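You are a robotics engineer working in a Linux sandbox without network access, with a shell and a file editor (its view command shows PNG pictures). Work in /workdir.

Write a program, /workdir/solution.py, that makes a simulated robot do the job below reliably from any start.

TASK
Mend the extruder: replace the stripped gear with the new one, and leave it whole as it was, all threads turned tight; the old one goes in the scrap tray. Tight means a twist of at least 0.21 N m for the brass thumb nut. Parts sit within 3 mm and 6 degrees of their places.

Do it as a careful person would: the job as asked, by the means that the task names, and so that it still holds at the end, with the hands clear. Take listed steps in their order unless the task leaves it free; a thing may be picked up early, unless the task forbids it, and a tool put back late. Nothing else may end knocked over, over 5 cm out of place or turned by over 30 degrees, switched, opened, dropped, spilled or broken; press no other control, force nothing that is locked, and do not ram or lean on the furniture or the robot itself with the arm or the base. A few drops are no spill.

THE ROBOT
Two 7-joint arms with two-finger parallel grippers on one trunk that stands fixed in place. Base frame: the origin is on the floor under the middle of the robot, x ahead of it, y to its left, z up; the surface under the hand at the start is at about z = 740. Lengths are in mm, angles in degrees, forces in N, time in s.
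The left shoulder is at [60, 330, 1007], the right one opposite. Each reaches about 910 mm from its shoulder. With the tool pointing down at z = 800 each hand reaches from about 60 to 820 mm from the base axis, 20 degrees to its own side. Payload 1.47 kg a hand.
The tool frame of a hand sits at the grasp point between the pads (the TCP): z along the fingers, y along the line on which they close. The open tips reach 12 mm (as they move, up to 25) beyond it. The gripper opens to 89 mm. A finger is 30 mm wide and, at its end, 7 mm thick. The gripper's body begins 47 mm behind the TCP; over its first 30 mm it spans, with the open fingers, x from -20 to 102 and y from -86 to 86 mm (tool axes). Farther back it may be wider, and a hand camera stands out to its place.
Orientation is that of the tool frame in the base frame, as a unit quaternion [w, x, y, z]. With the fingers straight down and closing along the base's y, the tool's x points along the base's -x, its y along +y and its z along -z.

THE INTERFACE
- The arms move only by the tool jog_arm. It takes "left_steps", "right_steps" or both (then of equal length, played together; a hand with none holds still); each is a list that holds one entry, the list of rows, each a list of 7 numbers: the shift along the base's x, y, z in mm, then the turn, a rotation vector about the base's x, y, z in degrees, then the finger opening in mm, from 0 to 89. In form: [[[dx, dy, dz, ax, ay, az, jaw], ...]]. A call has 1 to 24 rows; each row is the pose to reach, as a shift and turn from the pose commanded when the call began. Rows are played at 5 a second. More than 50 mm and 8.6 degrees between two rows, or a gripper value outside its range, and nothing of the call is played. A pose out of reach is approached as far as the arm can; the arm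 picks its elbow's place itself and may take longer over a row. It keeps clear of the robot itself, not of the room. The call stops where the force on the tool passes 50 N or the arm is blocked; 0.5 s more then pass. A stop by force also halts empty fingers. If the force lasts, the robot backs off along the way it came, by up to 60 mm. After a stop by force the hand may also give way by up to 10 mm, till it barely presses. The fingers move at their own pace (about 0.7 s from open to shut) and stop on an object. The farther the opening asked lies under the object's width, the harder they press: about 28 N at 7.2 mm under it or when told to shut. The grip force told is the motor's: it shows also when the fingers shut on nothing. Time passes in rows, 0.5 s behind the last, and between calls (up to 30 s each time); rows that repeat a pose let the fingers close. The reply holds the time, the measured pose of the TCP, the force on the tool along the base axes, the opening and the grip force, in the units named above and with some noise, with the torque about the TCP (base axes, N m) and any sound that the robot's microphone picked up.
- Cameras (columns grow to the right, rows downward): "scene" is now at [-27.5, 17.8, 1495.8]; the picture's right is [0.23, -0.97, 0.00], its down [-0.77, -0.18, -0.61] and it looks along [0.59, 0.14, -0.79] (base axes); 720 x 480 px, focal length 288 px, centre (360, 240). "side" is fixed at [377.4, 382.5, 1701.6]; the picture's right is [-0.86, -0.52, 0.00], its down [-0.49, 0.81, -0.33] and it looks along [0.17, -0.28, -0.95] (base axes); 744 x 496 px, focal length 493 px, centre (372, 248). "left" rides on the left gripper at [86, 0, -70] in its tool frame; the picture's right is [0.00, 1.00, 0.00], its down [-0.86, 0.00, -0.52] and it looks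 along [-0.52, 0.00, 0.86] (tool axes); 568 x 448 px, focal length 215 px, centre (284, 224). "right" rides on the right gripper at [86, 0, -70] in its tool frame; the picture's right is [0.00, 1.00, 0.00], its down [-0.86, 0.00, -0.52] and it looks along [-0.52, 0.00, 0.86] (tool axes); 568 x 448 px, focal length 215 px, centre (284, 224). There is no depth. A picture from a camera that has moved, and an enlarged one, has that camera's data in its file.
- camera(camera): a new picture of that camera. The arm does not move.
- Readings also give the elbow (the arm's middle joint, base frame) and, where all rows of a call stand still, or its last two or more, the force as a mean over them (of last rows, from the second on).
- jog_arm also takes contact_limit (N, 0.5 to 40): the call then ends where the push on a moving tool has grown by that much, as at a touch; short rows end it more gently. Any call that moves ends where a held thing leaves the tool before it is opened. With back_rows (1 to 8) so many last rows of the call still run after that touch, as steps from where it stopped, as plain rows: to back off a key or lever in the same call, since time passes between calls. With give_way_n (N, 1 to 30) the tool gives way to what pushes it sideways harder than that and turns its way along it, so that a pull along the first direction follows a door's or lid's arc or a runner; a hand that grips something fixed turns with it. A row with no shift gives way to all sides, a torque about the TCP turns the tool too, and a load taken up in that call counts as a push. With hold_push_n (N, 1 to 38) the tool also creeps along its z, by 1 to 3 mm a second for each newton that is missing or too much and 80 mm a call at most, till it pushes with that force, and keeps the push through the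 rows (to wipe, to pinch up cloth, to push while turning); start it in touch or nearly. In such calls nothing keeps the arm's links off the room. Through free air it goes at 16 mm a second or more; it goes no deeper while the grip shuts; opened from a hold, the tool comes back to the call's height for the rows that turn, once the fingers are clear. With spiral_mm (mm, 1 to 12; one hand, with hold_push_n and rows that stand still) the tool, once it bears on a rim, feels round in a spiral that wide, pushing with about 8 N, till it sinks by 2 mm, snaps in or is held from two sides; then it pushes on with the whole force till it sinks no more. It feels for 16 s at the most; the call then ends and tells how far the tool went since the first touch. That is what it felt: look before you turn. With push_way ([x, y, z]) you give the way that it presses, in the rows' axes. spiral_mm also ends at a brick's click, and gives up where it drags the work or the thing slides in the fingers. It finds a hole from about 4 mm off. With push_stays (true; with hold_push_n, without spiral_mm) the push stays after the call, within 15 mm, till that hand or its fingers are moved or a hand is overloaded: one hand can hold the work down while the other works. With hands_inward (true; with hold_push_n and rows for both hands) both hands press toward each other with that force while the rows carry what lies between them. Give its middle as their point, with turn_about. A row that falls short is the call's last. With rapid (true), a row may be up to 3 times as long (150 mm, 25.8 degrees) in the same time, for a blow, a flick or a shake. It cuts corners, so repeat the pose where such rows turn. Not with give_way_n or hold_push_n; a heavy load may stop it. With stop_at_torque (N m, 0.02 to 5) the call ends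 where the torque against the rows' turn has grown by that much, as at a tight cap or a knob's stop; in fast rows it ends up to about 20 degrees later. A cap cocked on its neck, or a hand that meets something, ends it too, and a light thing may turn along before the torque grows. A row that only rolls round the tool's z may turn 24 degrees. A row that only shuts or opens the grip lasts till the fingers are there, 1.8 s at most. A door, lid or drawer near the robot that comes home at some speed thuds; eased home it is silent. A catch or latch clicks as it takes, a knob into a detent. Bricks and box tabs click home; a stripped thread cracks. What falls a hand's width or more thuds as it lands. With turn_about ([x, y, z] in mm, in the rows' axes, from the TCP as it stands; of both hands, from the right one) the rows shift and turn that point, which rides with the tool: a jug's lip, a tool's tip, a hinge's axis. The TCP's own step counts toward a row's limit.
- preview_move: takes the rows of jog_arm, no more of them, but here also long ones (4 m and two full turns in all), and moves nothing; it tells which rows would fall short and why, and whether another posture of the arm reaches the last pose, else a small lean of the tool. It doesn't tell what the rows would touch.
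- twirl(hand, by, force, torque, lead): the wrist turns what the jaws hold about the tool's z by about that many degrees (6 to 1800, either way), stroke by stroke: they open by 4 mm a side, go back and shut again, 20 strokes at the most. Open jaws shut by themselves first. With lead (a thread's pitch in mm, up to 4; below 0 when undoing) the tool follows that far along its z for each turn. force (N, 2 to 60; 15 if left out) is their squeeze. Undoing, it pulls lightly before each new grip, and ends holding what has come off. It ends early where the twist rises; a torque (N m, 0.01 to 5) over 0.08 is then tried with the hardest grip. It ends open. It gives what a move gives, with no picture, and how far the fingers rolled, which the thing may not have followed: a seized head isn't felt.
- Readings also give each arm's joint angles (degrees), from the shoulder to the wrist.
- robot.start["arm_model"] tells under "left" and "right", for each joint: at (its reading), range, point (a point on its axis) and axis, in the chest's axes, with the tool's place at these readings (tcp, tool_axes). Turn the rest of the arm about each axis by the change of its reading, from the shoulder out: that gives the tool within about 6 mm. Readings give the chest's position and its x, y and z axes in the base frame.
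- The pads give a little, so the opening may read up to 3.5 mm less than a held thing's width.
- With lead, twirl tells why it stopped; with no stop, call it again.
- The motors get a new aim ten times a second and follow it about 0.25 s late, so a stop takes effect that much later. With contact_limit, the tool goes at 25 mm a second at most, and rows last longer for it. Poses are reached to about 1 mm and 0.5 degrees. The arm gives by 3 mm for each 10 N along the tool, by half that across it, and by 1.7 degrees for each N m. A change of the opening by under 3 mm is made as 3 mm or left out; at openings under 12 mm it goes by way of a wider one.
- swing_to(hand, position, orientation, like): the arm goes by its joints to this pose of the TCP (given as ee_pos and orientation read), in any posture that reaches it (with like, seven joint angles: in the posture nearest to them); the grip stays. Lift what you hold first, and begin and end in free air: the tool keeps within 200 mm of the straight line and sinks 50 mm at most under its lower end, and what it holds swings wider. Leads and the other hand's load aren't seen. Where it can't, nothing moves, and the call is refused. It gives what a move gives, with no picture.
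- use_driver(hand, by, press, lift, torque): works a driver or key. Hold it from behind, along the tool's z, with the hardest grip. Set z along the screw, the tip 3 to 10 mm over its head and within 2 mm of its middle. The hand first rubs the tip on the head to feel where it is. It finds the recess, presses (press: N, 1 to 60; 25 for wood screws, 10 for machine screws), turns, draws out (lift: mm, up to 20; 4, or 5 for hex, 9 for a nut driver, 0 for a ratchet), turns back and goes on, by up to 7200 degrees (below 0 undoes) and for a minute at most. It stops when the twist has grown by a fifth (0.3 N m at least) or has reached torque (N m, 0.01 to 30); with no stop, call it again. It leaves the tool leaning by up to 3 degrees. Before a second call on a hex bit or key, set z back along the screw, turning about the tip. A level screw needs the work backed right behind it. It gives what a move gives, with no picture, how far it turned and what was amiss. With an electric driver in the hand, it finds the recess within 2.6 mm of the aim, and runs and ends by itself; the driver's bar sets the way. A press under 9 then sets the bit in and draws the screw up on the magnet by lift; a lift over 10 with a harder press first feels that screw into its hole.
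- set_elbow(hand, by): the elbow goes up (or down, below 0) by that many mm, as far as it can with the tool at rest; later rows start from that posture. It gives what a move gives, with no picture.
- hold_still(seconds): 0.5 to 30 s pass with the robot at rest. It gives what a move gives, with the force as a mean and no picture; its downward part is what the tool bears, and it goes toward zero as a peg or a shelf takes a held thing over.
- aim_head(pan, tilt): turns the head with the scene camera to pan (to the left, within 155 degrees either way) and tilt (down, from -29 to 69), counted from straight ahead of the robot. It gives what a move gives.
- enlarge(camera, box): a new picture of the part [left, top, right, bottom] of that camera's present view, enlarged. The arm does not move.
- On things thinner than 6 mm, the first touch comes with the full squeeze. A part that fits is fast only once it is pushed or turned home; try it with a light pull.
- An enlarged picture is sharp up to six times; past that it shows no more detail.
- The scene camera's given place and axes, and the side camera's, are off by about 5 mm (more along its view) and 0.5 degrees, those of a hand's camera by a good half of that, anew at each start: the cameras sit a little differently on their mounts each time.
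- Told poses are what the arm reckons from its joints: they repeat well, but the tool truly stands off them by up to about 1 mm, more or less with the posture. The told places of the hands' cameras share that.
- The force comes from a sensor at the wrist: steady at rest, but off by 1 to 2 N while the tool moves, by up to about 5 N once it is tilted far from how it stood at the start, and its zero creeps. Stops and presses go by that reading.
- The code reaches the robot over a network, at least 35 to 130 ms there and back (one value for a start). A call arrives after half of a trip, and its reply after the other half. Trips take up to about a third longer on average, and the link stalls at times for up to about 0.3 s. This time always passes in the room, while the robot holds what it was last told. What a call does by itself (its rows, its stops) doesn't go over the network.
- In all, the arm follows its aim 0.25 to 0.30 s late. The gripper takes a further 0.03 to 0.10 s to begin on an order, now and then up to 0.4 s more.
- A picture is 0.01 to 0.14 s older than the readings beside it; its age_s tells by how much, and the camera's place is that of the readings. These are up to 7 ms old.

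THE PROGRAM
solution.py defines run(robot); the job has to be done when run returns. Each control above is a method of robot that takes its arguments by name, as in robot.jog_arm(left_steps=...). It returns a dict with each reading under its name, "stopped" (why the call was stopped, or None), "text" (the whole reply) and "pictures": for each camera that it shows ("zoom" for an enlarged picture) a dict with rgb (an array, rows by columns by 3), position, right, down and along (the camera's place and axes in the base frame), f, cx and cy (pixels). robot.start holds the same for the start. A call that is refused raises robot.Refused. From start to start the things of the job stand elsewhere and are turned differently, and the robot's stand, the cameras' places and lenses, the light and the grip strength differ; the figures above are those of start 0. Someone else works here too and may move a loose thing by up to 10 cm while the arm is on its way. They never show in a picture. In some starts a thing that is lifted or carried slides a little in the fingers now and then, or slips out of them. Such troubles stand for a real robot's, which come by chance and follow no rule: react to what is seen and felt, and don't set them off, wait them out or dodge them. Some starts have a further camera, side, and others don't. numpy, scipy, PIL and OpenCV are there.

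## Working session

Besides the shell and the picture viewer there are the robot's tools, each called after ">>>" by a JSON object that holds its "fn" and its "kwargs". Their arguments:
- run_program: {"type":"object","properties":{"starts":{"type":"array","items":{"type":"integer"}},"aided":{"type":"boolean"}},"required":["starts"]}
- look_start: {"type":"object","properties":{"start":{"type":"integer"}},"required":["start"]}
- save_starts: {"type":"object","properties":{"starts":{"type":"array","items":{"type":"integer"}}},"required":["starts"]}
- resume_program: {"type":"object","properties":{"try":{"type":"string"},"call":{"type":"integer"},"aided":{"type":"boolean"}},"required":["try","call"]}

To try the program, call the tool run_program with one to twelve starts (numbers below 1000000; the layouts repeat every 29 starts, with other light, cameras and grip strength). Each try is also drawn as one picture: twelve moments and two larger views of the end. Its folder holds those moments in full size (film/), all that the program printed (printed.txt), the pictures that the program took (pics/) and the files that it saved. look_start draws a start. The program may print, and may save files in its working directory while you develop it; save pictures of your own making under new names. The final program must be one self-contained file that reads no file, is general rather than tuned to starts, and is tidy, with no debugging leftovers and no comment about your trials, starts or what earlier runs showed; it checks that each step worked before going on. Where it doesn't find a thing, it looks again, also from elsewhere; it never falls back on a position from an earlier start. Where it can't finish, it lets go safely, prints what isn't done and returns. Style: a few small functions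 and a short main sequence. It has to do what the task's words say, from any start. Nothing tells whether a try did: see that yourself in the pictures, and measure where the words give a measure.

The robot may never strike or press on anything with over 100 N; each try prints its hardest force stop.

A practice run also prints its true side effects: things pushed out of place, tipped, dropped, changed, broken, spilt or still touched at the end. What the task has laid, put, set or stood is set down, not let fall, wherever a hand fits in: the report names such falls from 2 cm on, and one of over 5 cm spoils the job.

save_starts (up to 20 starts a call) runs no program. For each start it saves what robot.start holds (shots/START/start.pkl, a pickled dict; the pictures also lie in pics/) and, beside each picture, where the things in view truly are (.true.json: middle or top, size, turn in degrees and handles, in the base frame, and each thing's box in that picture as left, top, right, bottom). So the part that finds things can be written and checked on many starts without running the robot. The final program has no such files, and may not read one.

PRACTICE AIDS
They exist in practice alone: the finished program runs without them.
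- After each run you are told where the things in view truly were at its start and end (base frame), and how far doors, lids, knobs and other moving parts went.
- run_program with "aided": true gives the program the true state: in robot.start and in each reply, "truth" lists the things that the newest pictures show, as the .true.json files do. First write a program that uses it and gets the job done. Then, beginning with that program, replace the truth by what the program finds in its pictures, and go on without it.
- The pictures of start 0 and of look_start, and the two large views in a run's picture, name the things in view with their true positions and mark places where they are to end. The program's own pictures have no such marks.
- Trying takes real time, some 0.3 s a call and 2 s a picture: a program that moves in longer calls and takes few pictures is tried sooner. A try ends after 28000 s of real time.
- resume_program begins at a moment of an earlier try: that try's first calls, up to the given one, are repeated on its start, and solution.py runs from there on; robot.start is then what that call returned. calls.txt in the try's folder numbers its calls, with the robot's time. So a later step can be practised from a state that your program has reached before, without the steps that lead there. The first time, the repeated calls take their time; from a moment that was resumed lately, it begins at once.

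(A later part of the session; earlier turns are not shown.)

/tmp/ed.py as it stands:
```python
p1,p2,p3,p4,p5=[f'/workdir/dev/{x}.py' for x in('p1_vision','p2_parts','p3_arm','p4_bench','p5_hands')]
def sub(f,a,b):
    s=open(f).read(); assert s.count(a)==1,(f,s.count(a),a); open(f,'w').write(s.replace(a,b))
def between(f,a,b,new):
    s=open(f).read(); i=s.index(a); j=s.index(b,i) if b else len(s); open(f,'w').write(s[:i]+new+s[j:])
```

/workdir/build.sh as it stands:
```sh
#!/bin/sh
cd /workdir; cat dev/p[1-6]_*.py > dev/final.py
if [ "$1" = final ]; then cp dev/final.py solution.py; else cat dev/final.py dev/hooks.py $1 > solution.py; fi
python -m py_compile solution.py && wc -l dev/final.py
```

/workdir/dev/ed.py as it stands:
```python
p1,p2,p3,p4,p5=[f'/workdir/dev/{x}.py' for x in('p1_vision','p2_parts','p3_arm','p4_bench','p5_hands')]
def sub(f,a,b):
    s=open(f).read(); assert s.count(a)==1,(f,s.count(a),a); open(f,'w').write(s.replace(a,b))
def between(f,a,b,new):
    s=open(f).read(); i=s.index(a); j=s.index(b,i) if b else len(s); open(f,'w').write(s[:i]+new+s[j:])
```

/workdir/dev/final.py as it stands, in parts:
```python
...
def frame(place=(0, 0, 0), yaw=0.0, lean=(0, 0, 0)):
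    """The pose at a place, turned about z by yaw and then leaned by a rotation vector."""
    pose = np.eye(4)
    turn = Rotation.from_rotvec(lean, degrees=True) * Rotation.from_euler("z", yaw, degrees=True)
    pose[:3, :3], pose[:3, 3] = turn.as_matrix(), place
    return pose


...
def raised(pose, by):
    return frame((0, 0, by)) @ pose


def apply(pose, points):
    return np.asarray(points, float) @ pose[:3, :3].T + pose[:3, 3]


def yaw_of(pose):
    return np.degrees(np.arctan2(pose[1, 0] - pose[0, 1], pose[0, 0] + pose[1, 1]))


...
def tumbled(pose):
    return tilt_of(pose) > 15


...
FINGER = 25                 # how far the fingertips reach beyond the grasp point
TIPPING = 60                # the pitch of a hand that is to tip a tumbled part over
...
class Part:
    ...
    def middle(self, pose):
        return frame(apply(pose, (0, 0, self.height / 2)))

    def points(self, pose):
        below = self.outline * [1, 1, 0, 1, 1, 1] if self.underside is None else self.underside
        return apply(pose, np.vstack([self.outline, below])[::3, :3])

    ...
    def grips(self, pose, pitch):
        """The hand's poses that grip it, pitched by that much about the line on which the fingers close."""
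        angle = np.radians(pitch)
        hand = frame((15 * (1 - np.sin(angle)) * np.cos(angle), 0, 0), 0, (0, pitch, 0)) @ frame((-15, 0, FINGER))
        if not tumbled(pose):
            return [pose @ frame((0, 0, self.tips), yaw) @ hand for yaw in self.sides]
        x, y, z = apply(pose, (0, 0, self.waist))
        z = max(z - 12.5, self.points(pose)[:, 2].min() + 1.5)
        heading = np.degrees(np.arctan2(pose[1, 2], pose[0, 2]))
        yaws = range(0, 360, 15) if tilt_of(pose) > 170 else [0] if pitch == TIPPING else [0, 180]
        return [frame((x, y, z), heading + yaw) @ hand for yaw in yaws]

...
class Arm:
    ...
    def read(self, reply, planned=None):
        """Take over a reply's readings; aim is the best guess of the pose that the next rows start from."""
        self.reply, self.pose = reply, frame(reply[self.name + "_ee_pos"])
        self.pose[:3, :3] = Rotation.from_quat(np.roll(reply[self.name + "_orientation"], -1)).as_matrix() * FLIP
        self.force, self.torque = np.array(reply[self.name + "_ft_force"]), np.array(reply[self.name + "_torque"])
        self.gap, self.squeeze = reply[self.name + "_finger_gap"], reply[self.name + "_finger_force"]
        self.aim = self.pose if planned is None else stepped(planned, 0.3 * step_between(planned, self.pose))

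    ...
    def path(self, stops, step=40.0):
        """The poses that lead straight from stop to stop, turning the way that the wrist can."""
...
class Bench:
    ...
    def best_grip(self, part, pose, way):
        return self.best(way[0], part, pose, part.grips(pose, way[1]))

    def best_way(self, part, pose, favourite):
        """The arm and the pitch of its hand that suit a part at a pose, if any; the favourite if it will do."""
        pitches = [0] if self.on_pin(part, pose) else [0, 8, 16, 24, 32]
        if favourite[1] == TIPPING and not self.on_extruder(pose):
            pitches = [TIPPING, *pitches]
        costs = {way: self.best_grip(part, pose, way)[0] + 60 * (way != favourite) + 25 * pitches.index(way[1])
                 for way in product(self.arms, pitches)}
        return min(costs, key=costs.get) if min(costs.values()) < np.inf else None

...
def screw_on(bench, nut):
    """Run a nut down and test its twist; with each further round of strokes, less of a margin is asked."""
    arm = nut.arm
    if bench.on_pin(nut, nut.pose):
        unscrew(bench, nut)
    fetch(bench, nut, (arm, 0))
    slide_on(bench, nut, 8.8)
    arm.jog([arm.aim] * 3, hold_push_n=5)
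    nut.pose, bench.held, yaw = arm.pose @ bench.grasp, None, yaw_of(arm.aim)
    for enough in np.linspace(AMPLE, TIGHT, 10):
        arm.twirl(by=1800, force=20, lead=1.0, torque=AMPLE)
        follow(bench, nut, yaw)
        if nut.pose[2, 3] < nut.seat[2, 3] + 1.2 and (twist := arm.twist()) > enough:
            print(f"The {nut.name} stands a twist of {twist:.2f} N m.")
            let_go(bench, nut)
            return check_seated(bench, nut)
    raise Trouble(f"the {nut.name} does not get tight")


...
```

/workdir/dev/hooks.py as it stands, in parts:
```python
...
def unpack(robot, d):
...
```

>>> {"fn": "run_program", "kwargs": {"starts": [53,127,2001,2002,2003,2004,2005,2006,2007,2008,2009,2010]}}

```text
start 53: the program ran to its end; ended at 1446 s after 421 calls; force stops 0; side effects: none; picture: runs/040_start53/film.png
truly, at the start (base frame, mm): new gear middle [515.0, 326.0, 753.0], turned -177.0 degrees; large drive gear middle [583.0, 59.0, 828.0], turned -90.0 degrees; gear bridge middle [583.0, 90.0, 844.0], turned -90.0 degrees; brass thumb nut middle [583.0, 163.0, 855.0], turned -90.0 degrees; brass thumb nut middle [583.0, 17.0, 855.0], turned -90.0 degrees; stripped gear middle [583.0, 96.0, 818.0], turned -90.0 degrees; scrap tray top [598.0, -72.0, 744.0], turned -100.0 degrees
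truly, at the end (base frame, mm): new gear middle [583.0, 96.0, 818.0], turned 180.0 degrees; large drive gear middle [583.0, 60.0, 828.0], turned -90.0 degrees; gear bridge middle [583.0, 89.0, 844.0], turned -90.0 degrees; brass thumb nut middle [583.0, 163.0, 855.0], turned -3.0 degrees; brass thumb nut middle [583.0, 17.0, 855.0], turned 157.0 degrees; stripped gear middle [598.0, -72.0, 757.0], turned -99.0 degrees; scrap tray top [598.0, -72.0, 744.0], turned -100.0 degrees
The first thumb nut stands a twist of 0.26 N m.
The second thumb nut stands a twist of 0.26 N m.
The extruder is mended.

start 127: the program ran to its end; ended at 2012 s after 579 calls; force stops 0; side effects: none; picture: runs/040_start127/film.png
truly, at the start (base frame, mm): new gear middle [806.0, -3.0, 753.0], turned 102.0 degrees; large drive gear middle [683.0, 59.0, 828.0], turned -90.0 degrees; gear bridge middle [683.0, 90.0, 844.0], turned -90.0 degrees; brass thumb nut middle [683.0, 163.0, 855.0], turned -90.0 degrees; brass thumb nut middle [683.0, 17.0, 855.0], turned -90.0 degrees; stripped gear middle [683.0, 96.0, 818.0], turned -90.0 degrees; scrap tray top [738.0, -135.0, 744.0], turned -90.0 degrees
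truly, at the end (base frame, mm): new gear middle [683.0, 96.0, 818.0], turned 90.0 degrees; large drive gear middle [683.0, 60.0, 828.0], turned -90.0 degrees; gear bridge middle [683.0, 91.0, 844.0], turned -90.0 degrees; brass thumb nut middle [683.0, 163.0, 855.0], turned 12.0 degrees; brass thumb nut middle [683.0, 17.0, 855.0], turned -123.0 degrees; stripped gear middle [738.0, -132.0, 757.0], turned -150.0 degrees; scrap tray top [738.0, -135.0, 744.0], turned -90.0 degrees
Looking for the bridge anew, as the left arm was stopped (stopped in row 5 (left hand): the held thing left the tool; the commanded pose is now the measured one).
The first thumb nut stands a twist of 0.27 N m.
The second thumb nut stands a twist of 0.25 N m.
The extruder is mended.

start 2001: the program ran to its end; ended at 1168 s after 360 calls; force stops 7, the hardest at 53 N; side effects: none; picture: runs/040_start2001/film.png
truly, at the start (base frame, mm): new gear middle [527.0, 336.0, 753.0], turned -160.0 degrees; large drive gear middle [533.0, 59.0, 828.0], turned -90.0 degrees; gear bridge middle [533.0, 90.0, 844.0], turned -90.0 degrees; brass thumb nut middle [533.0, 163.0, 855.0], turned -90.0 degrees; brass thumb nut middle [533.0, 17.0, 855.0], turned -90.0 degrees; stripped gear middle [533.0, 96.0, 818.0], turned -90.0 degrees; scrap tray top [588.0, -135.0, 744.0], turned -90.0 degrees; scrap tray middle [588.0, -135.0, 751.0], turned -90.0 degrees
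truly, at the end (base frame, mm): new gear middle [533.0, 96.0, 818.0], turned -150.0 degrees; large drive gear middle [533.0, 59.0, 828.0], turned -90.0 degrees; gear bridge middle [533.0, 89.0, 844.0], turned -90.0 degrees; brass thumb nut middle [530.0, 207.0, 747.0], turned -90.0 degrees; brass thumb nut middle [478.0, -130.0, 747.0], turned -170.0 degrees; stripped gear middle [588.0, -135.0, 757.0], turned -30.0 degrees; scrap tray top [588.0, -135.0, 744.0], turned -90.0 degrees
Looking for the first thumb nut anew, as the left arm was stopped (stopped in row 12 (left hand): the held thing left the tool; the commanded pose is now the measured one).
Looking for the first thumb nut anew, as the left arm was stopped (stopped in row 16 (left hand): the force on the tool passed its limit at 50 N (the readings are from after the stop); the commanded pose is now the measured one).
Looking for the first thumb nut anew, as the left arm was stopped (stopped in row 8 (left hand): the force on the tool passed its limit at 50 N (the readings are from after the stop); the commanded pose is now the measured one).
Looking for the first thumb nut anew, as the left arm was stopped (stopped in row 8 (left hand): the force on the tool passed its limit at 50 N (the readings are from after the stop); the commanded pose is now the measured one).
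Looking for the first thumb nut anew, as the left arm was stopped (stopped in row 8 (left hand): the force on the tool passed its limit at 50 N (the readings are from after the stop); the commanded pose is now the measured one).
Looking for the first thumb nut anew, as the left arm was stopped (stopped in row 8 (left hand): the force on the tool passed its limit at 50 N (the readings are from after the stop); the commanded pose is now the measured one).
Looking for the first thumb nut anew, as the left arm was stopped (stopped in row 8 (left hand): the force on the tool passed its limit at 50 N (the readings are from after the stop); the commanded pose is now the measured one).
Stopped, as the left arm was stopped (stopped in row 8 (left hand): the force on the tool passed its limit at 53 N (the readings are from after the stop); the commanded pose is now the measured one). Not done: screw on the first thumb nut; screw on the second thumb nut

start 2002: the program ran to its end; ended at 1756 s after 388 calls; force stops 0; side effects: none; picture: runs/040_start2002/film.png
truly, at the start (base frame, mm): new gear middle [443.0, 126.0, 753.0], turned 79.0 degrees; large drive gear middle [583.0, 59.0, 828.0], turned -90.0 degrees; gear bridge middle [583.0, 90.0, 844.0], turned -90.0 degrees; brass thumb nut middle [583.0, 163.0, 855.0], turned -90.0 degrees; brass thumb nut middle [583.0, 17.0, 855.0], turned -90.0 degrees; stripped gear middle [583.0, 96.0, 818.0], turned -90.0 degrees; scrap tray top [638.0, -135.0, 744.0], turned -90.0 degrees
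truly, at the end (base frame, mm): new gear middle [583.0, 96.0, 818.0], turned 90.0 degrees; large drive gear middle [583.0, 60.0, 828.0], turned -90.0 degrees; gear bridge middle [584.0, 90.0, 844.0], turned -90.0 degrees; brass thumb nut middle [583.0, 163.0, 855.0], turned -13.0 degrees; brass thumb nut middle [583.0, 17.0, 855.0], turned -44.0 degrees; stripped gear middle [639.0, -135.0, 757.0], turned -150.0 degrees; scrap tray top [638.0, -135.0, 744.0], turned -90.0 degrees
Looking for the second thumb nut anew, as the second thumb nut does not come off.
The first thumb nut stands a twist of 0.30 N m.
The second thumb nut stands a twist of 0.30 N m.
The extruder is mended.

start 2003: the program ran to its end; ended at 1908 s after 613 calls; force stops 11, the hardest at 55 N; side effects: none; picture: runs/040_start2003/film.png
truly, at the start (base frame, mm): new gear middle [574.0, 180.0, 753.0], turned 58.0 degrees; large drive gear middle [533.0, -91.0, 828.0], turned -90.0 degrees; gear bridge middle [533.0, -60.0, 844.0], turned -90.0 degrees; brass thumb nut middle [533.0, 13.0, 855.0], turned -90.0 degrees; brass thumb nut middle [533.0, -133.0, 855.0], turned -90.0 degrees; stripped gear middle [533.0, -54.0, 818.0], turned -90.0 degrees; scrap tray top [653.0, -20.0, 744.0], turned 54.0 degrees; scrap tray middle [653.0, -20.0, 751.0], turned 54.0 degrees
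truly, at the end (base frame, mm): new gear middle [533.0, -54.0, 818.0], turned 60.0 degrees; large drive gear middle [533.0, -91.0, 828.0], turned -90.0 degrees; gear bridge middle [533.0, -60.0, 844.0], turned -91.0 degrees; brass thumb nut middle [533.0, 13.0, 855.0], turned -29.0 degrees; brass thumb nut middle [554.0, -180.0, 747.0], turned 49.0 degrees; stripped gear middle [656.0, -20.0, 757.0], turned -96.0 degrees; scrap tray top [653.0, -20.0, 744.0], turned 54.0 degrees
Looking for the second thumb nut anew, as the right arm was stopped (stopped in row 22 (right hand): the held thing left the tool; the commanded pose is now the measured one).
The first thumb nut stands a twist of 0.31 N m.
Looking for the second thumb nut anew, as the right arm was stopped (stopped in row 15 (right hand): the force on the tool passed its limit at 50 N (the readings are from after the stop); the commanded pose is now the measured one).
Looking for the second thumb nut anew, as the right arm was stopped (stopped in row 21 (right hand): the force on the tool passed its limit at 50 N (the readings are from after the stop); the commanded pose is now the measured one).
Looking for the second thumb nut anew, as the right arm was stopped (stopped in row 2 (right hand): the force on the tool passed its limit at 50 N (the readings are from after the stop); the commanded pose is now the measured one).
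Looking for the second thumb nut anew, as the right arm was stopped (stopped in row 21 (right hand): the force on the tool passed its limit at 50 N (the readings are from after the stop); the commanded pose is now the measured one).
Looking for the second thumb nut anew, as the right arm was stopped (stopped in row 21 (right hand): the force on the tool passed its limit at 50 N (the readings are from after the stop); the commanded pose is now the measured one).
Looking for the second thumb nut anew, as the right arm was stopped (stopped in row 21 (right hand): the force on the tool passed its limit at 50 N (the readings are from after the stop); the commanded pose is now the measured one).
Stopped, as the right arm was stopped (stopped in row 21 (right hand): the force on the tool passed its limit at 50 N (the readings are from after the stop); the commanded pose is now the measured one). Not done: screw on the second thumb nut

start 2004: the program ran to its end; ended at 4678 s after 852 calls; force stops 0; side effects: none; picture: runs/040_start2004/film.png
truly, at the start (base frame, mm): new gear middle [469.0, 119.0, 753.0], turned -159.0 degrees; large drive gear middle [583.0, 9.0, 828.0], turned -90.0 degrees; gear bridge middle [583.0, 40.0, 844.0], turned -90.0 degrees; brass thumb nut middle [583.0, 113.0, 855.0], turned -90.0 degrees; brass thumb nut middle [583.0, -33.0, 855.0], turned -90.0 degrees; stripped gear middle [583.0, 46.0, 818.0], turned -90.0 degrees; scrap tray top [638.0, -185.0, 744.0], turned -90.0 degrees; scrap tray middle [638.0, -185.0, 751.0], turned -90.0 degrees
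truly, at the end (base frame, mm): new gear middle [583.0, 46.0, 818.0], turned -150.0 degrees; large drive gear middle [583.0, 9.0, 828.0], turned -90.0 degrees; gear bridge middle [583.0, 40.0, 844.0], turned -90.0 degrees; brass thumb nut middle [583.0, 113.0, 855.0], turned 78.0 degrees; brass thumb nut middle [583.0, -33.0, 855.0], turned 46.0 degrees; stripped gear middle [638.0, -185.0, 757.0], turned -30.0 degrees; scrap tray top [638.0, -185.0, 744.0], turned -90.0 degrees
The first thumb nut stands a twist of 0.33 N m.
Looking for the second thumb nut anew, as the second thumb nut does not get tight.
Looking for the second thumb nut anew, as the second thumb nut does not get tight.
Looking for the second thumb nut anew, as the second thumb nut does not get tight.
Looking for the second thumb nut anew, as the second thumb nut does not get tight.
Looking for the second thumb nut anew, as the second thumb nut does not get tight.
Looking for the second thumb nut anew, as the second thumb nut does not get tight.
Stopped, as the second thumb nut does not get tight. Not done: screw on the second thumb nut

start 2005: the program ran to its end; ended at 4386 s after 813 calls; force stops 0; side effects: none; picture: runs/040_start2005/film.png
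truly, at the start (base frame, mm): new gear middle [704.0, 195.0, 753.0], turned -117.0 degrees; large drive gear middle [583.0, 59.0, 828.0], turned -90.0 degrees; gear bridge middle [583.0, 90.0, 844.0], turned -90.0 degrees; brass thumb nut middle [583.0, 163.0, 855.0], turned -90.0 degrees; brass thumb nut middle [583.0, 17.0, 855.0], turned -90.0 degrees; stripped gear middle [583.0, 96.0, 818.0], turned -90.0 degrees; scrap tray top [638.0, -135.0, 744.0], turned -90.0 degrees; scrap tray middle [638.0, -135.0, 751.0], turned -90.0 degrees
truly, at the end (base frame, mm): new gear middle [583.0, 95.0, 818.0], turned -120.0 degrees; large drive gear middle [583.0, 60.0, 828.0], turned -89.0 degrees; gear bridge middle [582.0, 91.0, 844.0], turned -90.0 degrees; brass thumb nut middle [583.0, 163.0, 855.0], turned 133.0 degrees; brass thumb nut middle [543.0, -114.0, 747.0], turned 118.0 degrees; stripped gear middle [639.0, -134.0, 757.0], turned -150.0 degrees; scrap tray top [638.0, -135.0, 744.0], turned -90.0 degrees
Looking for the first thumb nut anew, as the first thumb nut does not get tight.
Looking for the first thumb nut anew, as the first thumb nut does not get tight.
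Looking for the first thumb nut anew, as the first thumb nut does not get tight.
Looking for the first thumb nut anew, as the first thumb nut does not get tight.
Looking for the first thumb nut anew, as the first thumb nut does not get tight.
Looking for the first thumb nut anew, as the first thumb nut does not get tight.
Stopped, as the first thumb nut does not get tight. Not done: screw on the first thumb nut; screw on the second thumb nut

start 2006: the program ran to its end; ended at 1374 s after 381 calls; force stops 0; side effects: none; picture: runs/040_start2006/film.png
truly, at the start (base frame, mm): new gear middle [633.0, 104.0, 753.0], turned -78.0 degrees; large drive gear middle [683.0, -91.0, 828.0], turned -90.0 degrees; gear bridge middle [683.0, -60.0, 844.0], turned -90.0 degrees; brass thumb nut middle [683.0, 13.0, 855.0], turned -90.0 degrees; brass thumb nut middle [683.0, -133.0, 855.0], turned -90.0 degrees; stripped gear middle [683.0, -54.0, 818.0], turned -90.0 degrees; scrap tray top [738.0, -285.0, 744.0], turned -90.0 degrees
truly, at the end (base frame, mm): new gear middle [683.0, -54.0, 818.0], turned -90.0 degrees; large drive gear middle [683.0, -91.0, 828.0], turned -90.0 degrees; gear bridge middle [683.0, -59.0, 844.0], turned -90.0 degrees; brass thumb nut middle [683.0, 13.0, 855.0], turned -89.0 degrees; brass thumb nut middle [683.0, -133.0, 855.0], turned 65.0 degrees; stripped gear middle [737.0, -282.0, 757.0], turned -30.0 degrees; scrap tray top [738.0, -285.0, 744.0], turned -90.0 degrees
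Looking for the drive gear anew, as the drive gear is not where it was.
The first thumb nut stands a twist of 0.32 N m.
The second thumb nut stands a twist of 0.30 N m.
The extruder is mended.

start 2007: the program ran to its end; ended at 1212 s after 344 calls; force stops 0; side effects: none; picture: runs/040_start2007/film.png
truly, at the start (base frame, mm): new gear middle [415.0, 90.0, 753.0], turned -86.0 degrees; large drive gear middle [483.0, -90.0, 828.0], turned -90.0 degrees; gear bridge middle [483.0, -60.0, 844.0], turned -90.0 degrees; brass thumb nut middle [483.0, 13.0, 855.0], turned -90.0 degrees; brass thumb nut middle [483.0, -133.0, 855.0], turned -90.0 degrees; stripped gear middle [483.0, -54.0, 818.0], turned -90.0 degrees; scrap tray top [454.0, -227.0, 744.0], turned -32.0 degrees; scrap tray middle [454.0, -227.0, 751.0], turned -32.0 degrees
truly, at the end (base frame, mm): new gear middle [483.0, -54.0, 818.0], turned -90.0 degrees; large drive gear middle [483.0, -91.0, 828.0], turned -90.0 degrees; gear bridge middle [483.0, -61.0, 844.0], turned -90.0 degrees; brass thumb nut middle [483.0, 13.0, 855.0], turned -107.0 degrees; brass thumb nut middle [483.0, -133.0, 855.0], turned -147.0 degrees; stripped gear middle [454.0, -227.0, 757.0], turned -62.0 degrees; scrap tray top [454.0, -227.0, 744.0], turned -32.0 degrees; scrap tray middle [454.0, -227.0, 751.0], turned -32.0 degrees
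The first thumb nut stands a twist of 0.28 N m.
The second thumb nut stands a twist of 0.33 N m.
The extruder is mended.

start 2008: the program ran to its end; ended at 1327 s after 349 calls; force stops 0; side effects: none; picture: runs/040_start2008/film.png
truly, at the start (base frame, mm): new gear middle [450.0, -96.0, 753.0], turned -89.0 degrees; large drive gear middle [533.0, 9.0, 828.0], turned -90.0 degrees; gear bridge middle [533.0, 40.0, 844.0], turned -90.0 degrees; brass thumb nut middle [533.0, 113.0, 855.0], turned -90.0 degrees; brass thumb nut middle [533.0, -33.0, 855.0], turned -90.0 degrees; stripped gear middle [533.0, 46.0, 818.0], turned -90.0 degrees; scrap tray top [588.0, -185.0, 744.0], turned -90.0 degrees; scrap tray middle [588.0, -185.0, 751.0], turned -90.0 degrees; extruder leaflet middle [799.0, -2.0, 873.0], turned -89.0 degrees
truly, at the end (base frame, mm): new gear middle [532.0, 46.0, 818.0], turned -90.0 degrees; large drive gear middle [533.0, 9.0, 828.0], turned -90.0 degrees; gear bridge middle [533.0, 40.0, 844.0], turned -90.0 degrees; brass thumb nut middle [533.0, 113.0, 855.0], turned -99.0 degrees; brass thumb nut middle [533.0, -33.0, 855.0], turned -74.0 degrees; stripped gear middle [587.0, -185.0, 757.0], turned -150.0 degrees; scrap tray top [588.0, -185.0, 744.0], turned -90.0 degrees
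The first thumb nut stands a twist of 0.33 N m.
The second thumb nut stands a twist of 0.32 N m.
The extruder is mended.

start 2009: the program ran to its end; ended at 1322 s after 347 calls; force stops 0; side effects: none; picture: runs/040_start2009/film.png
truly, at the start (base frame, mm): new gear middle [715.0, 63.0, 753.0], turned 59.0 degrees; large drive gear middle [583.0, -41.0, 828.0], turned -90.0 degrees; gear bridge middle [583.0, -10.0, 844.0], turned -90.0 degrees; brass thumb nut middle [583.0, 63.0, 855.0], turned -90.0 degrees; brass thumb nut middle [583.0, -83.0, 855.0], turned -90.0 degrees; stripped gear middle [583.0, -4.0, 818.0], turned -90.0 degrees; scrap tray top [638.0, -235.0, 744.0], turned -90.0 degrees; scrap tray middle [638.0, -235.0, 751.0], turned -90.0 degrees
truly, at the end (base frame, mm): new gear middle [583.0, -4.0, 818.0], turned 60.0 degrees; large drive gear middle [583.0, -41.0, 828.0], turned -90.0 degrees; gear bridge middle [583.0, -10.0, 844.0], turned -90.0 degrees; brass thumb nut middle [583.0, 63.0, 855.0], turned -149.0 degrees; brass thumb nut middle [583.0, -83.0, 855.0], turned 170.0 degrees; stripped gear middle [639.0, -235.0, 757.0], turned -30.0 degrees; scrap tray top [638.0, -235.0, 744.0], turned -90.0 degrees
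The first thumb nut stands a twist of 0.29 N m.
The second thumb nut stands a twist of 0.33 N m.
The extruder is mended.

start 2010: the program ran to its end; ended at 1347 s after 379 calls; force stops 0; side effects: none; picture: runs/040_start2010/film.png
truly, at the start (base frame, mm): new gear middle [524.0, 117.0, 753.0], turned -92.0 degrees; large drive gear middle [633.0, 59.0, 828.0], turned -90.0 degrees; gear bridge middle [633.0, 90.0, 844.0], turned -90.0 degrees; brass thumb nut middle [633.0, 163.0, 855.0], turned -90.0 degrees; brass thumb nut middle [633.0, 17.0, 855.0], turned -90.0 degrees; stripped gear middle [633.0, 96.0, 818.0], turned -90.0 degrees; scrap tray top [688.0, -135.0, 744.0], turned -90.0 degrees
truly, at the end (base frame, mm): new gear middle [633.0, 96.0, 818.0], turned -90.0 degrees; large drive gear middle [633.0, 60.0, 828.0], turned -90.0 degrees; gear bridge middle [634.0, 89.0, 844.0], turned -90.0 degrees; brass thumb nut middle [633.0, 163.0, 855.0], turned 106.0 degrees; brass thumb nut middle [633.0, 17.0, 855.0], turned 32.0 degrees; stripped gear middle [688.0, -132.0, 757.0], turned -150.0 degrees; scrap tray top [688.0, -135.0, 744.0], turned -90.0 degrees
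The first thumb nut stands a twist of 0.31 N m.
The second thumb nut stands a twist of 0.29 N m.
The extruder is mended.
```

```bash
cd /workdir; for s in 2001 2003; do echo "== $s"; awk '{printf "%s:%s:%s ", $1,int($2),substr($4,1,3)}' runs/040_start$s/calls.txt | tr ' ' '\n' | sed -n '255,330p' | tr '\n' ' '; echo; done; for s in 2002 2004 2005; do echo "== $s"; grep twirl runs/040_start$s/calls.txt | awk '{printf "%s:%d ", $1,$2}'; echo; done
```

```text
== 2001
255:940:enl 256:942:jog 257:942:enl 258:948:jog 259:948:enl 260:949:jog 261:951:jog 262:952:jog 263:958:jog 264:960:jog 265:960:enl 266:964:jog 267:966:jog 268:967:jog 269:967:enl 270:971:jog 271:972:jog 272:973:jog 273:977:jog 274:977:swi 275:981:jog 276:981:enl 277:983:jog 278:983:enl 279:989:jog 280:989:enl 281:995:jog 282:996:jog 283:998:jog 284:1001:jog 285:1002:swi 286:1005:jog 287:1005:enl 288:1007:jog 289:1007:enl 290:1013:jog 291:1013:enl 292:1019:jog 293:1020:jog 294:1021:jog 295:1024:jog 296:1025:swi 297:1028:jog 298:1028:enl 299:1030:jog 300:1030:enl 301:1037:jog 302:1037:enl 303:1042:jog 304:1043:jog 305:1045:jog 306:1048:jog 307:1048:swi 308:1051:jog 309:1051:enl 310:1053:jog 311:1054:enl 312:1060:jog 313:1060:enl 314:1065:jog 315:1066:jog 316:1073:jog 317:1074:jog 318:1076:jog 319:1076:enl 320:1078:jog 321:1078:enl 322:1084:jog 323:1084:enl 324:1090:jog 325:1091:jog 326:1092:jog 327:1095:jog 328:1096:swi 329:1099:jog 330:1099:enl 
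== 2003
255:872:jog 256:875:jog 257:875:enl 258:879:jog 259:881:jog 260:882:jog 261:882:enl 262:884:jog 263:884:enl 264:890:jog 265:890:enl 266:891:jog 267:893:jog 268:895:jog 269:901:jog 270:902:jog 271:902:enl 272:906:jog 273:907:jog 274:908:jog 275:909:enl 276:913:jog 277:914:swi 278:917:jog 279:917:enl 280:922:jog 281:923:enl 282:924:jog 283:926:jog 284:927:jog 285:933:jog 286:934:jog 287:934:enl 288:937:jog 289:938:jog 290:1000:twi 291:1001:jog 292:1001:enl 293:1005:jog 294:1067:twi 295:1068:jog 296:1068:enl 297:1072:jog 298:1074:jog 299:1075:jog 300:1076:jog 301:1077:jog 302:1078:jog 303:1079:jog 304:1080:jog 305:1081:jog 306:1082:jog 307:1083:jog 308:1084:jog 309:1085:jog 310:1086:jog 311:1087:jog 312:1088:jog 313:1089:jog 314:1090:jog 315:1091:jog 316:1092:jog 317:1107:twi 318:1108:jog 319:1108:enl 320:1111:jog 321:1112:jog 322:1113:jog 323:1114:jog 324:1115:jog 325:1116:jog 326:1117:jog 327:1118:jog 328:1120:jog 329:1121:jog 330:1122:jog 
== 2002
75:218 80:292 85:323 99:415 104:489 109:572 113:626 118:706 123:788 128:871 133:932 152:1007 298:1360 302:1426 325:1473 348:1572 352:1638 375:1736 
== 2004
75:220 80:295 85:375 101:475 105:548 109:589 259:970 263:1038 286:1088 310:1199 315:1277 319:1295 323:1310 327:1326 331:1341 335:1356 339:1372 343:1387 347:1402 365:1506 369:1578 373:1635 393:1740 398:1819 402:1837 406:1852 410:1867 414:1882 418:1897 422:1913 426:1927 430:1943 448:2036 452:2108 456:2178 476:2285 481:2365 485:2382 489:2398 493:2414 497:2429 501:2445 505:2460 509:2476 513:2492 531:2596 535:2669 539:2726 559:2831 564:2914 568:2932 572:2947 576:2963 580:2978 584:2994 588:3010 592:3026 596:3041 614:3149 618:3222 622:3278 642:3387 647:3466 651:3484 655:3502 659:3518 663:3534 667:3549 671:3565 675:3580 679:3596 697:3704 701:3775 705:3831 725:3936 730:4014 734:4031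 738:4045 742:4060 746:4074 750:4088 754:4102 758:4117 762:4131 780:4237 784:4309 788:4365 808:4471 813:4549 817:4566 821:4580 825:4595 829:4609 833:4623 837:4637 841:4651 845:4665 
== 2005
75:208 80:282 85:314 99:413 104:489 109:562 255:920 259:986 263:1006 267:1023 271:1037 275:1050 279:1064 283:1078 287:1093 291:1107 309:1207 314:1282 319:1361 323:1402 327:1447 347:1550 351:1618 355:1647 359:1662 363:1678 367:1694 371:1709 375:1724 379:1739 383:1755 401:1856 406:1931 411:1962 431:2071 435:2138 439:2157 443:2174 447:2187 451:2201 455:2215 459:2229 463:2243 467:2257 485:2358 490:2433 495:2464 515:2571 519:2638 523:2667 527:2682 531:2698 535:2713 539:2728 543:2744 547:2759 551:2774 569:2877 574:2951 579:3008 601:3118 605:3185 609:3205 613:3222 617:3236 621:3250 625:3264 629:3277 633:3291 637:3305 655:3407 660:3482 665:3538 685:3644 689:3710 693:3740 697:3755 701:3770 705:3786 709:3801 713:3817 717:3832 721:3848 739:3951 744:4025 749:4082 769:4185 774:4255 778:4274 782:4288 786:4302 790:4316 794:4330 798:4344 802:4358 806:4372 
```

View /workdir/runs/040_start2001/film.png

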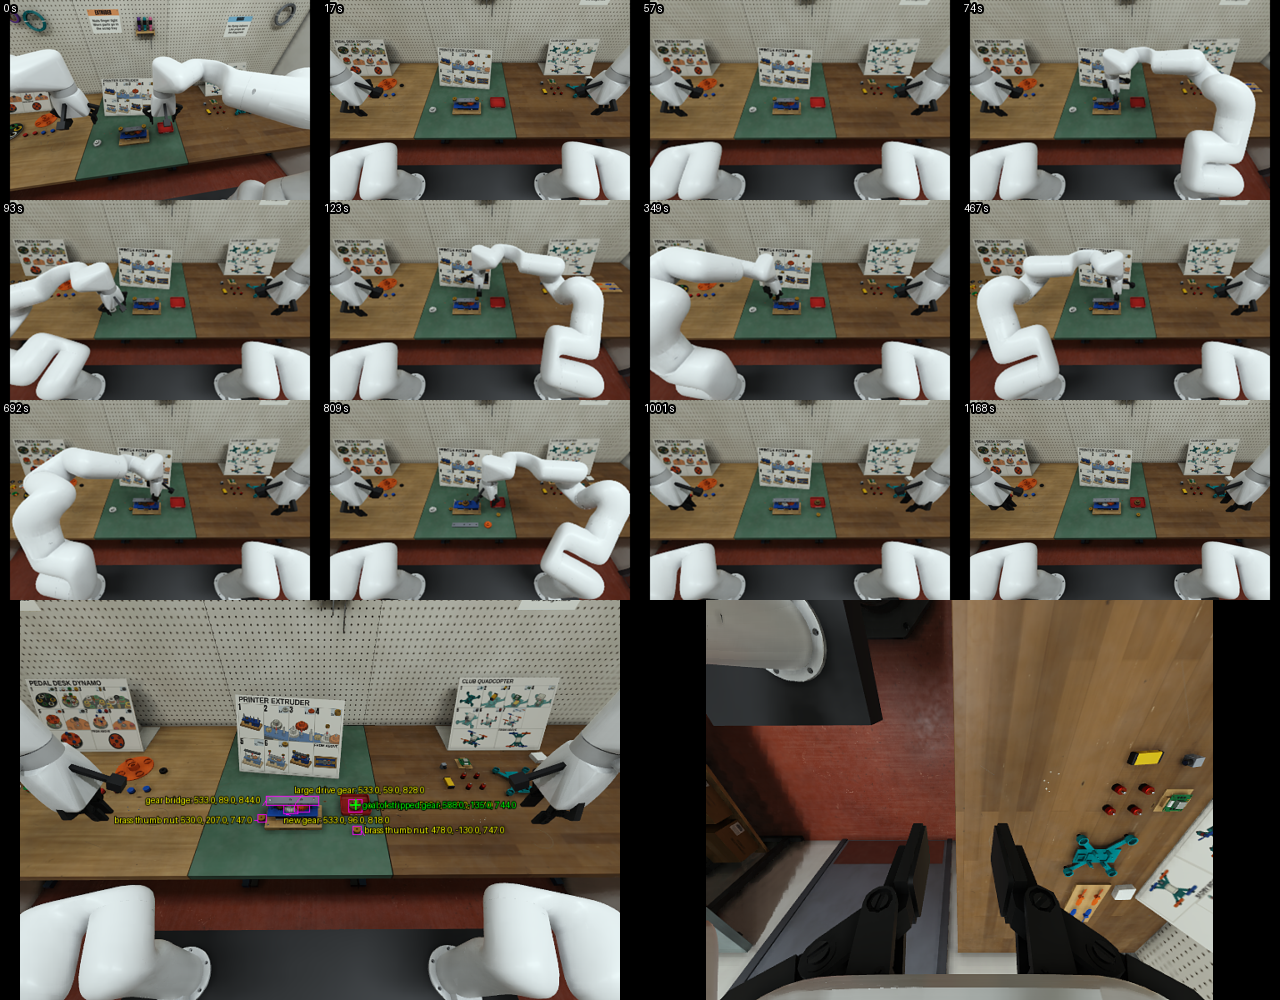

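```bash
cd /workdir; cp dev/keep_034_final.py /tmp/safe.py; awk '{printf "%s:%s:%s ", $1,int($2),substr($4,1,3)}' runs/040_start2003/calls.txt | tr ' ' '\n' | sed -n '331,420p' | tr '\n' ' '; cat > /tmp/x.py <<'EOF'
def run(robot):
    s = robot.start
    print([l for l in s['text'].split('\n') if l.startswith(('left', 'stopped')) and 'torque' not in l])
    for cam in ('left', 'scene'):
        rep = robot.camera(camera=cam)
        print([(t['name'], t['centre'], t['tilt']) for t in rep['truth'] if 'centre' in t and 'nut' in t['name']])
    robot.enlarge(camera='scene', box=[200, 120, 500, 320])
EOF
./build.sh /tmp/x.py
```

```text
331:1123:jog 332:1124:jog 333:1125:jog 334:1126:jog 335:1127:jog 336:1128:jog 337:1128:enl 338:1132:jog 339:1136:swi 340:1140:jog 341:1141:jog 342:1143:jog 343:1146:jog 344:1147:swi 345:1150:jog 346:1150:enl 347:1152:jog 348:1152:enl 349:1157:jog 350:1158:enl 351:1165:jog 352:1165:enl 353:1167:jog 354:1167:enl 355:1170:jog 356:1170:enl 357:1173:jog 358:1173:enl 359:1175:jog 360:1175:enl 361:1181:jog 362:1181:enl 363:1187:jog 364:1187:enl 365:1195:jog 366:1196:enl 367:1207:jog 368:1208:jog 369:1209:jog 370:1212:jog 371:1214:swi 372:1217:jog 373:1217:enl 374:1219:jog 375:1219:enl 376:1224:jog 377:1225:enl 378:1232:jog 379:1233:enl 380:1235:jog 381:1235:enl 382:1238:jog 383:1238:enl 384:1241:jog 385:1241:enl 386:1243:jog 387:1243:enl 388:1250:jog 389:1251:enl 390:1257:jog 391:1257:enl 392:1267:jog 393:1267:enl 394:1282:jog 395:1283:jog 396:1287:jog 397:1288:jog 398:1290:jog 399:1290:enl 400:1293:jog 401:1293:enl 402:1300:jog 403:1300:enl 404:1309:jog 405:1309:enl 406:1311:jog 407:1311:enl 408:1314:jog 409:1314:enl 410:1317:jog 411:1317:enl 412:1319:jog 413:1319:enl 414:1327:jog 415:1327:enl 416:1335:jog 417:1335:enl 418:1347:jog 419:1347:enl 420:1362:jog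 1096 dev/final.py
```

>>> {"fn": "resume_program", "kwargs": {"try": "040_start2001", "call": 282, "aided": true}}

```text
start 2001: the program ran to its end; ended at 997 s after 3 calls; force stops 2, the hardest at 50 N; side effects: none; picture: runs/041_start2001/film.png
truly, at the start (base frame, mm): new gear middle [527.0, 336.0, 753.0], turned -160.0 degrees; large drive gear middle [533.0, 59.0, 828.0], turned -90.0 degrees; gear bridge middle [533.0, 90.0, 844.0], turned -90.0 degrees; brass thumb nut middle [533.0, 163.0, 855.0], turned -90.0 degrees; brass thumb nut middle [533.0, 17.0, 855.0], turned -90.0 degrees; stripped gear middle [533.0, 96.0, 818.0], turned -90.0 degrees; scrap tray top [588.0, -135.0, 744.0], turned -90.0 degrees; scrap tray middle [588.0, -135.0, 751.0], turned -90.0 degrees
truly, at the end (base frame, mm): new gear middle [533.0, 96.0, 818.0], turned -150.0 degrees; idler bushing middle [533.0, 96.0, 835.0], turned -81.0 degrees; large drive gear middle [533.0, 59.0, 828.0], turned -90.0 degrees; gear bridge middle [533.0, 90.0, 844.0], turned -90.0 degrees; brass thumb nut middle [530.0, 207.0, 747.0], turned -90.0 degrees; brass thumb nut middle [478.0, -130.0, 747.0], turned -170.0 degrees; stripped gear middle [588.0, -135.0, 757.0], turned -30.0 degrees; scrap tray top [588.0, -135.0, 744.0], turned -90.0 degrees; extruder leaflet middle [852.0, 117.0, 873.0], turned -96.0 degrees; scrap tray middle [588.0, -135.0, 751.0], turned -90.0 degrees
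['left_ee_pos: [530.8, 206.1, 822.8]', 'left_orientation: [-0.005, 0.001, 1.0, -0.004]', 'left_ft_force: [0.1, 1.9, 2.5]', 'left_mean force: [-0.39, 1.26, 1.94]', 'left_finger_gap: 11.5', 'left_finger_force: 0.2', 'left_joint angles: [-55.8, 79.0, 93.4, 116.9, -78.0, 88.0, -118.9]', 'left_elbow: [264.7, 537.9, 1065.9]', "left joints allow a turn about the tool's z of: [50.0, -330.0]"]
[('brass thumb nut', [530.0, 207.0, 747.0], 0), ('brass thumb nut', [478.0, -130.0, 747.0], 0)]
[('brass thumb nut', [530.0, 207.0, 747.0], 0), ('brass thumb nut', [478.0, -130.0, 747.0], 0)]
```

```bash
cd /tmp; cat > e.py <<'EOF'
from ed import *
sub(p2,'''        angle = np.radians(pitch)
        hand = frame((15 * (1 - np.sin(angle)) * np.cos(angle), 0, 0), 0, (0, pitch, 0)) @ frame((-15, 0, FINGER))
''','''        angle, corner = np.radians(abs(pitch)), np.copysign(15, pitch)
        hand = frame((corner * (1 - np.sin(angle)) * np.cos(angle), 0, 0), 0, (0, pitch, 0))
        hand = hand @ frame((-corner, 0, FINGER))
''')
sub(p4,'''else [0, 8, 16, 24, 32]''','''else [0, 8, 16, 24, 32, -12, -24]''')
sub(p5,'''nut.seat[2, 3] + 1.2 and''','''nut.seat[2, 3] + 3 and''')
EOF
python e.py; cd /workdir; ./build.sh; cat > /tmp/cov.py <<'EOF'
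import sys, pickle, os, numpy as np
os.chdir('/tmp'); sys.path.insert(0, '/workdir')
src = open('/workdir/dev/final.py').read() + open('/workdir/dev/hooks.py').read()
import types; M = types.ModuleType('m'); sys.modules['m'] = M; exec(src, M.__dict__); globals().update({k: v for k, v in M.__dict__.items() if not k.startswith('__')})
def load(run, call):
    d = pickle.load(open(f'/workdir/runs/{run}/state_{call}.pkl', 'rb'))
    st = pickle.load(open('/workdir/shots/0/start.pkl', 'rb'))
    class R:
        start = st
        def hold_still(s, **k): return st
    return unpack(R(), d)
EOF
ls shots | head -3; cat > /tmp/c1.py <<'EOF'
exec(open('/tmp/cov.py').read())
import glob, time
f = sorted(glob.glob('/workdir/runs/033_start58/state_*.pkl'), key=lambda p: int(p.split('_')[-1][:-4]))
b = load('033_start58', int(f[-1].split('_')[-1][:-4])); nut = b.nuts[1]
print(b.site[:3,3], yaw_of(b.site), [(p.name, p.pose[:3,3].round()) for p in b.parts])
t=time.time()
for loc in ((-3,117,0),(21,-120,0),(0,-116,0),(0,-125,0),(0,-135,0),(66,0,0),(-66,0,0),(66,73,0),(-66,73,0),(45,73,15),(-45,-73,15)):
    out=[]
    for lean in ((0,0,0),(180,0,0),(90,0,0),(0,90,0)):
        pose = b.site @ frame(loc, 0, lean); pose = raised(pose, b.site[2,3]+loc[2]-nut.points(pose)[:,2].min())
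        if abs(lean[0])==90 or lean[1]==90: pose = frame(np.r_[apply(b.site,loc)[:2]-nut.middle(pose)[:2,3],0]) @ pose
        w = b.best_way(nut, pose, (nut.arm, TIPPING if tumbled(pose) else 0))
        out.append(None if w is None else (w[0].name[0], w[1], round(b.best_grip(nut,pose,w)[0])))
    print(loc, out)
print(time.time()-t)
EOF
python /tmp/c1.py
```

```text
1097 dev/final.py
0
1
10
[533.3  89.8 740.6] -0.03229955945822141 [('first thumb nut', array([533., 162., 849.])), ('second thumb nut', array([ 493., -116.,  741.])), ('bridge', array([533.,  89., 841.])), ('bushing', array([533.,  95., 832.])), ('drive gear', array([533.,  58., 818.])), ('stripped gear', array([ 589., -136.,  746.])), ('new gear', array([533.,  95., 806.])), ('scrap tray', array([ 588., -136.,  742.]))]
(-3, 117, 0) [('l', -12, 74), ('l', -12, 71), None, None]
(21, -120, 0) [('r', 32, 68), ('l', -12, 56), ('l', -12, 44), None]
(0, -116, 0) [('l', -24, 74), None, ('l', -12, 64), None]
(0, -125, 0) [('l', -12, 35), ('l', -12, 32), ('l', -12, 20), None]
(0, -135, 0) [('l', -12, 0), ('l', -12, 0), ('l', 0, 74), None]
(66, 0, 0) [('l', 0, 70), ('l', 0, 70), None, ('l', 0, 58)]
(-66, 0, 0) [('l', 32, 61), ('l', 32, 74), None, None]
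(66, 73, 0) [('l', 0, 70), ('l', 0, 70), None, ('l', 0, 58)]
(-66, 73, 0) [('l', 32, 66), None, None, None]
(45, 73, 15) [('l', -12, 73), ('l', 32, 74), None, ('l', 32, 63)]
(-45, -73, 15) [('l', -12, 73), ('l', 32, 74), None, None]
7.7285683155059814
```

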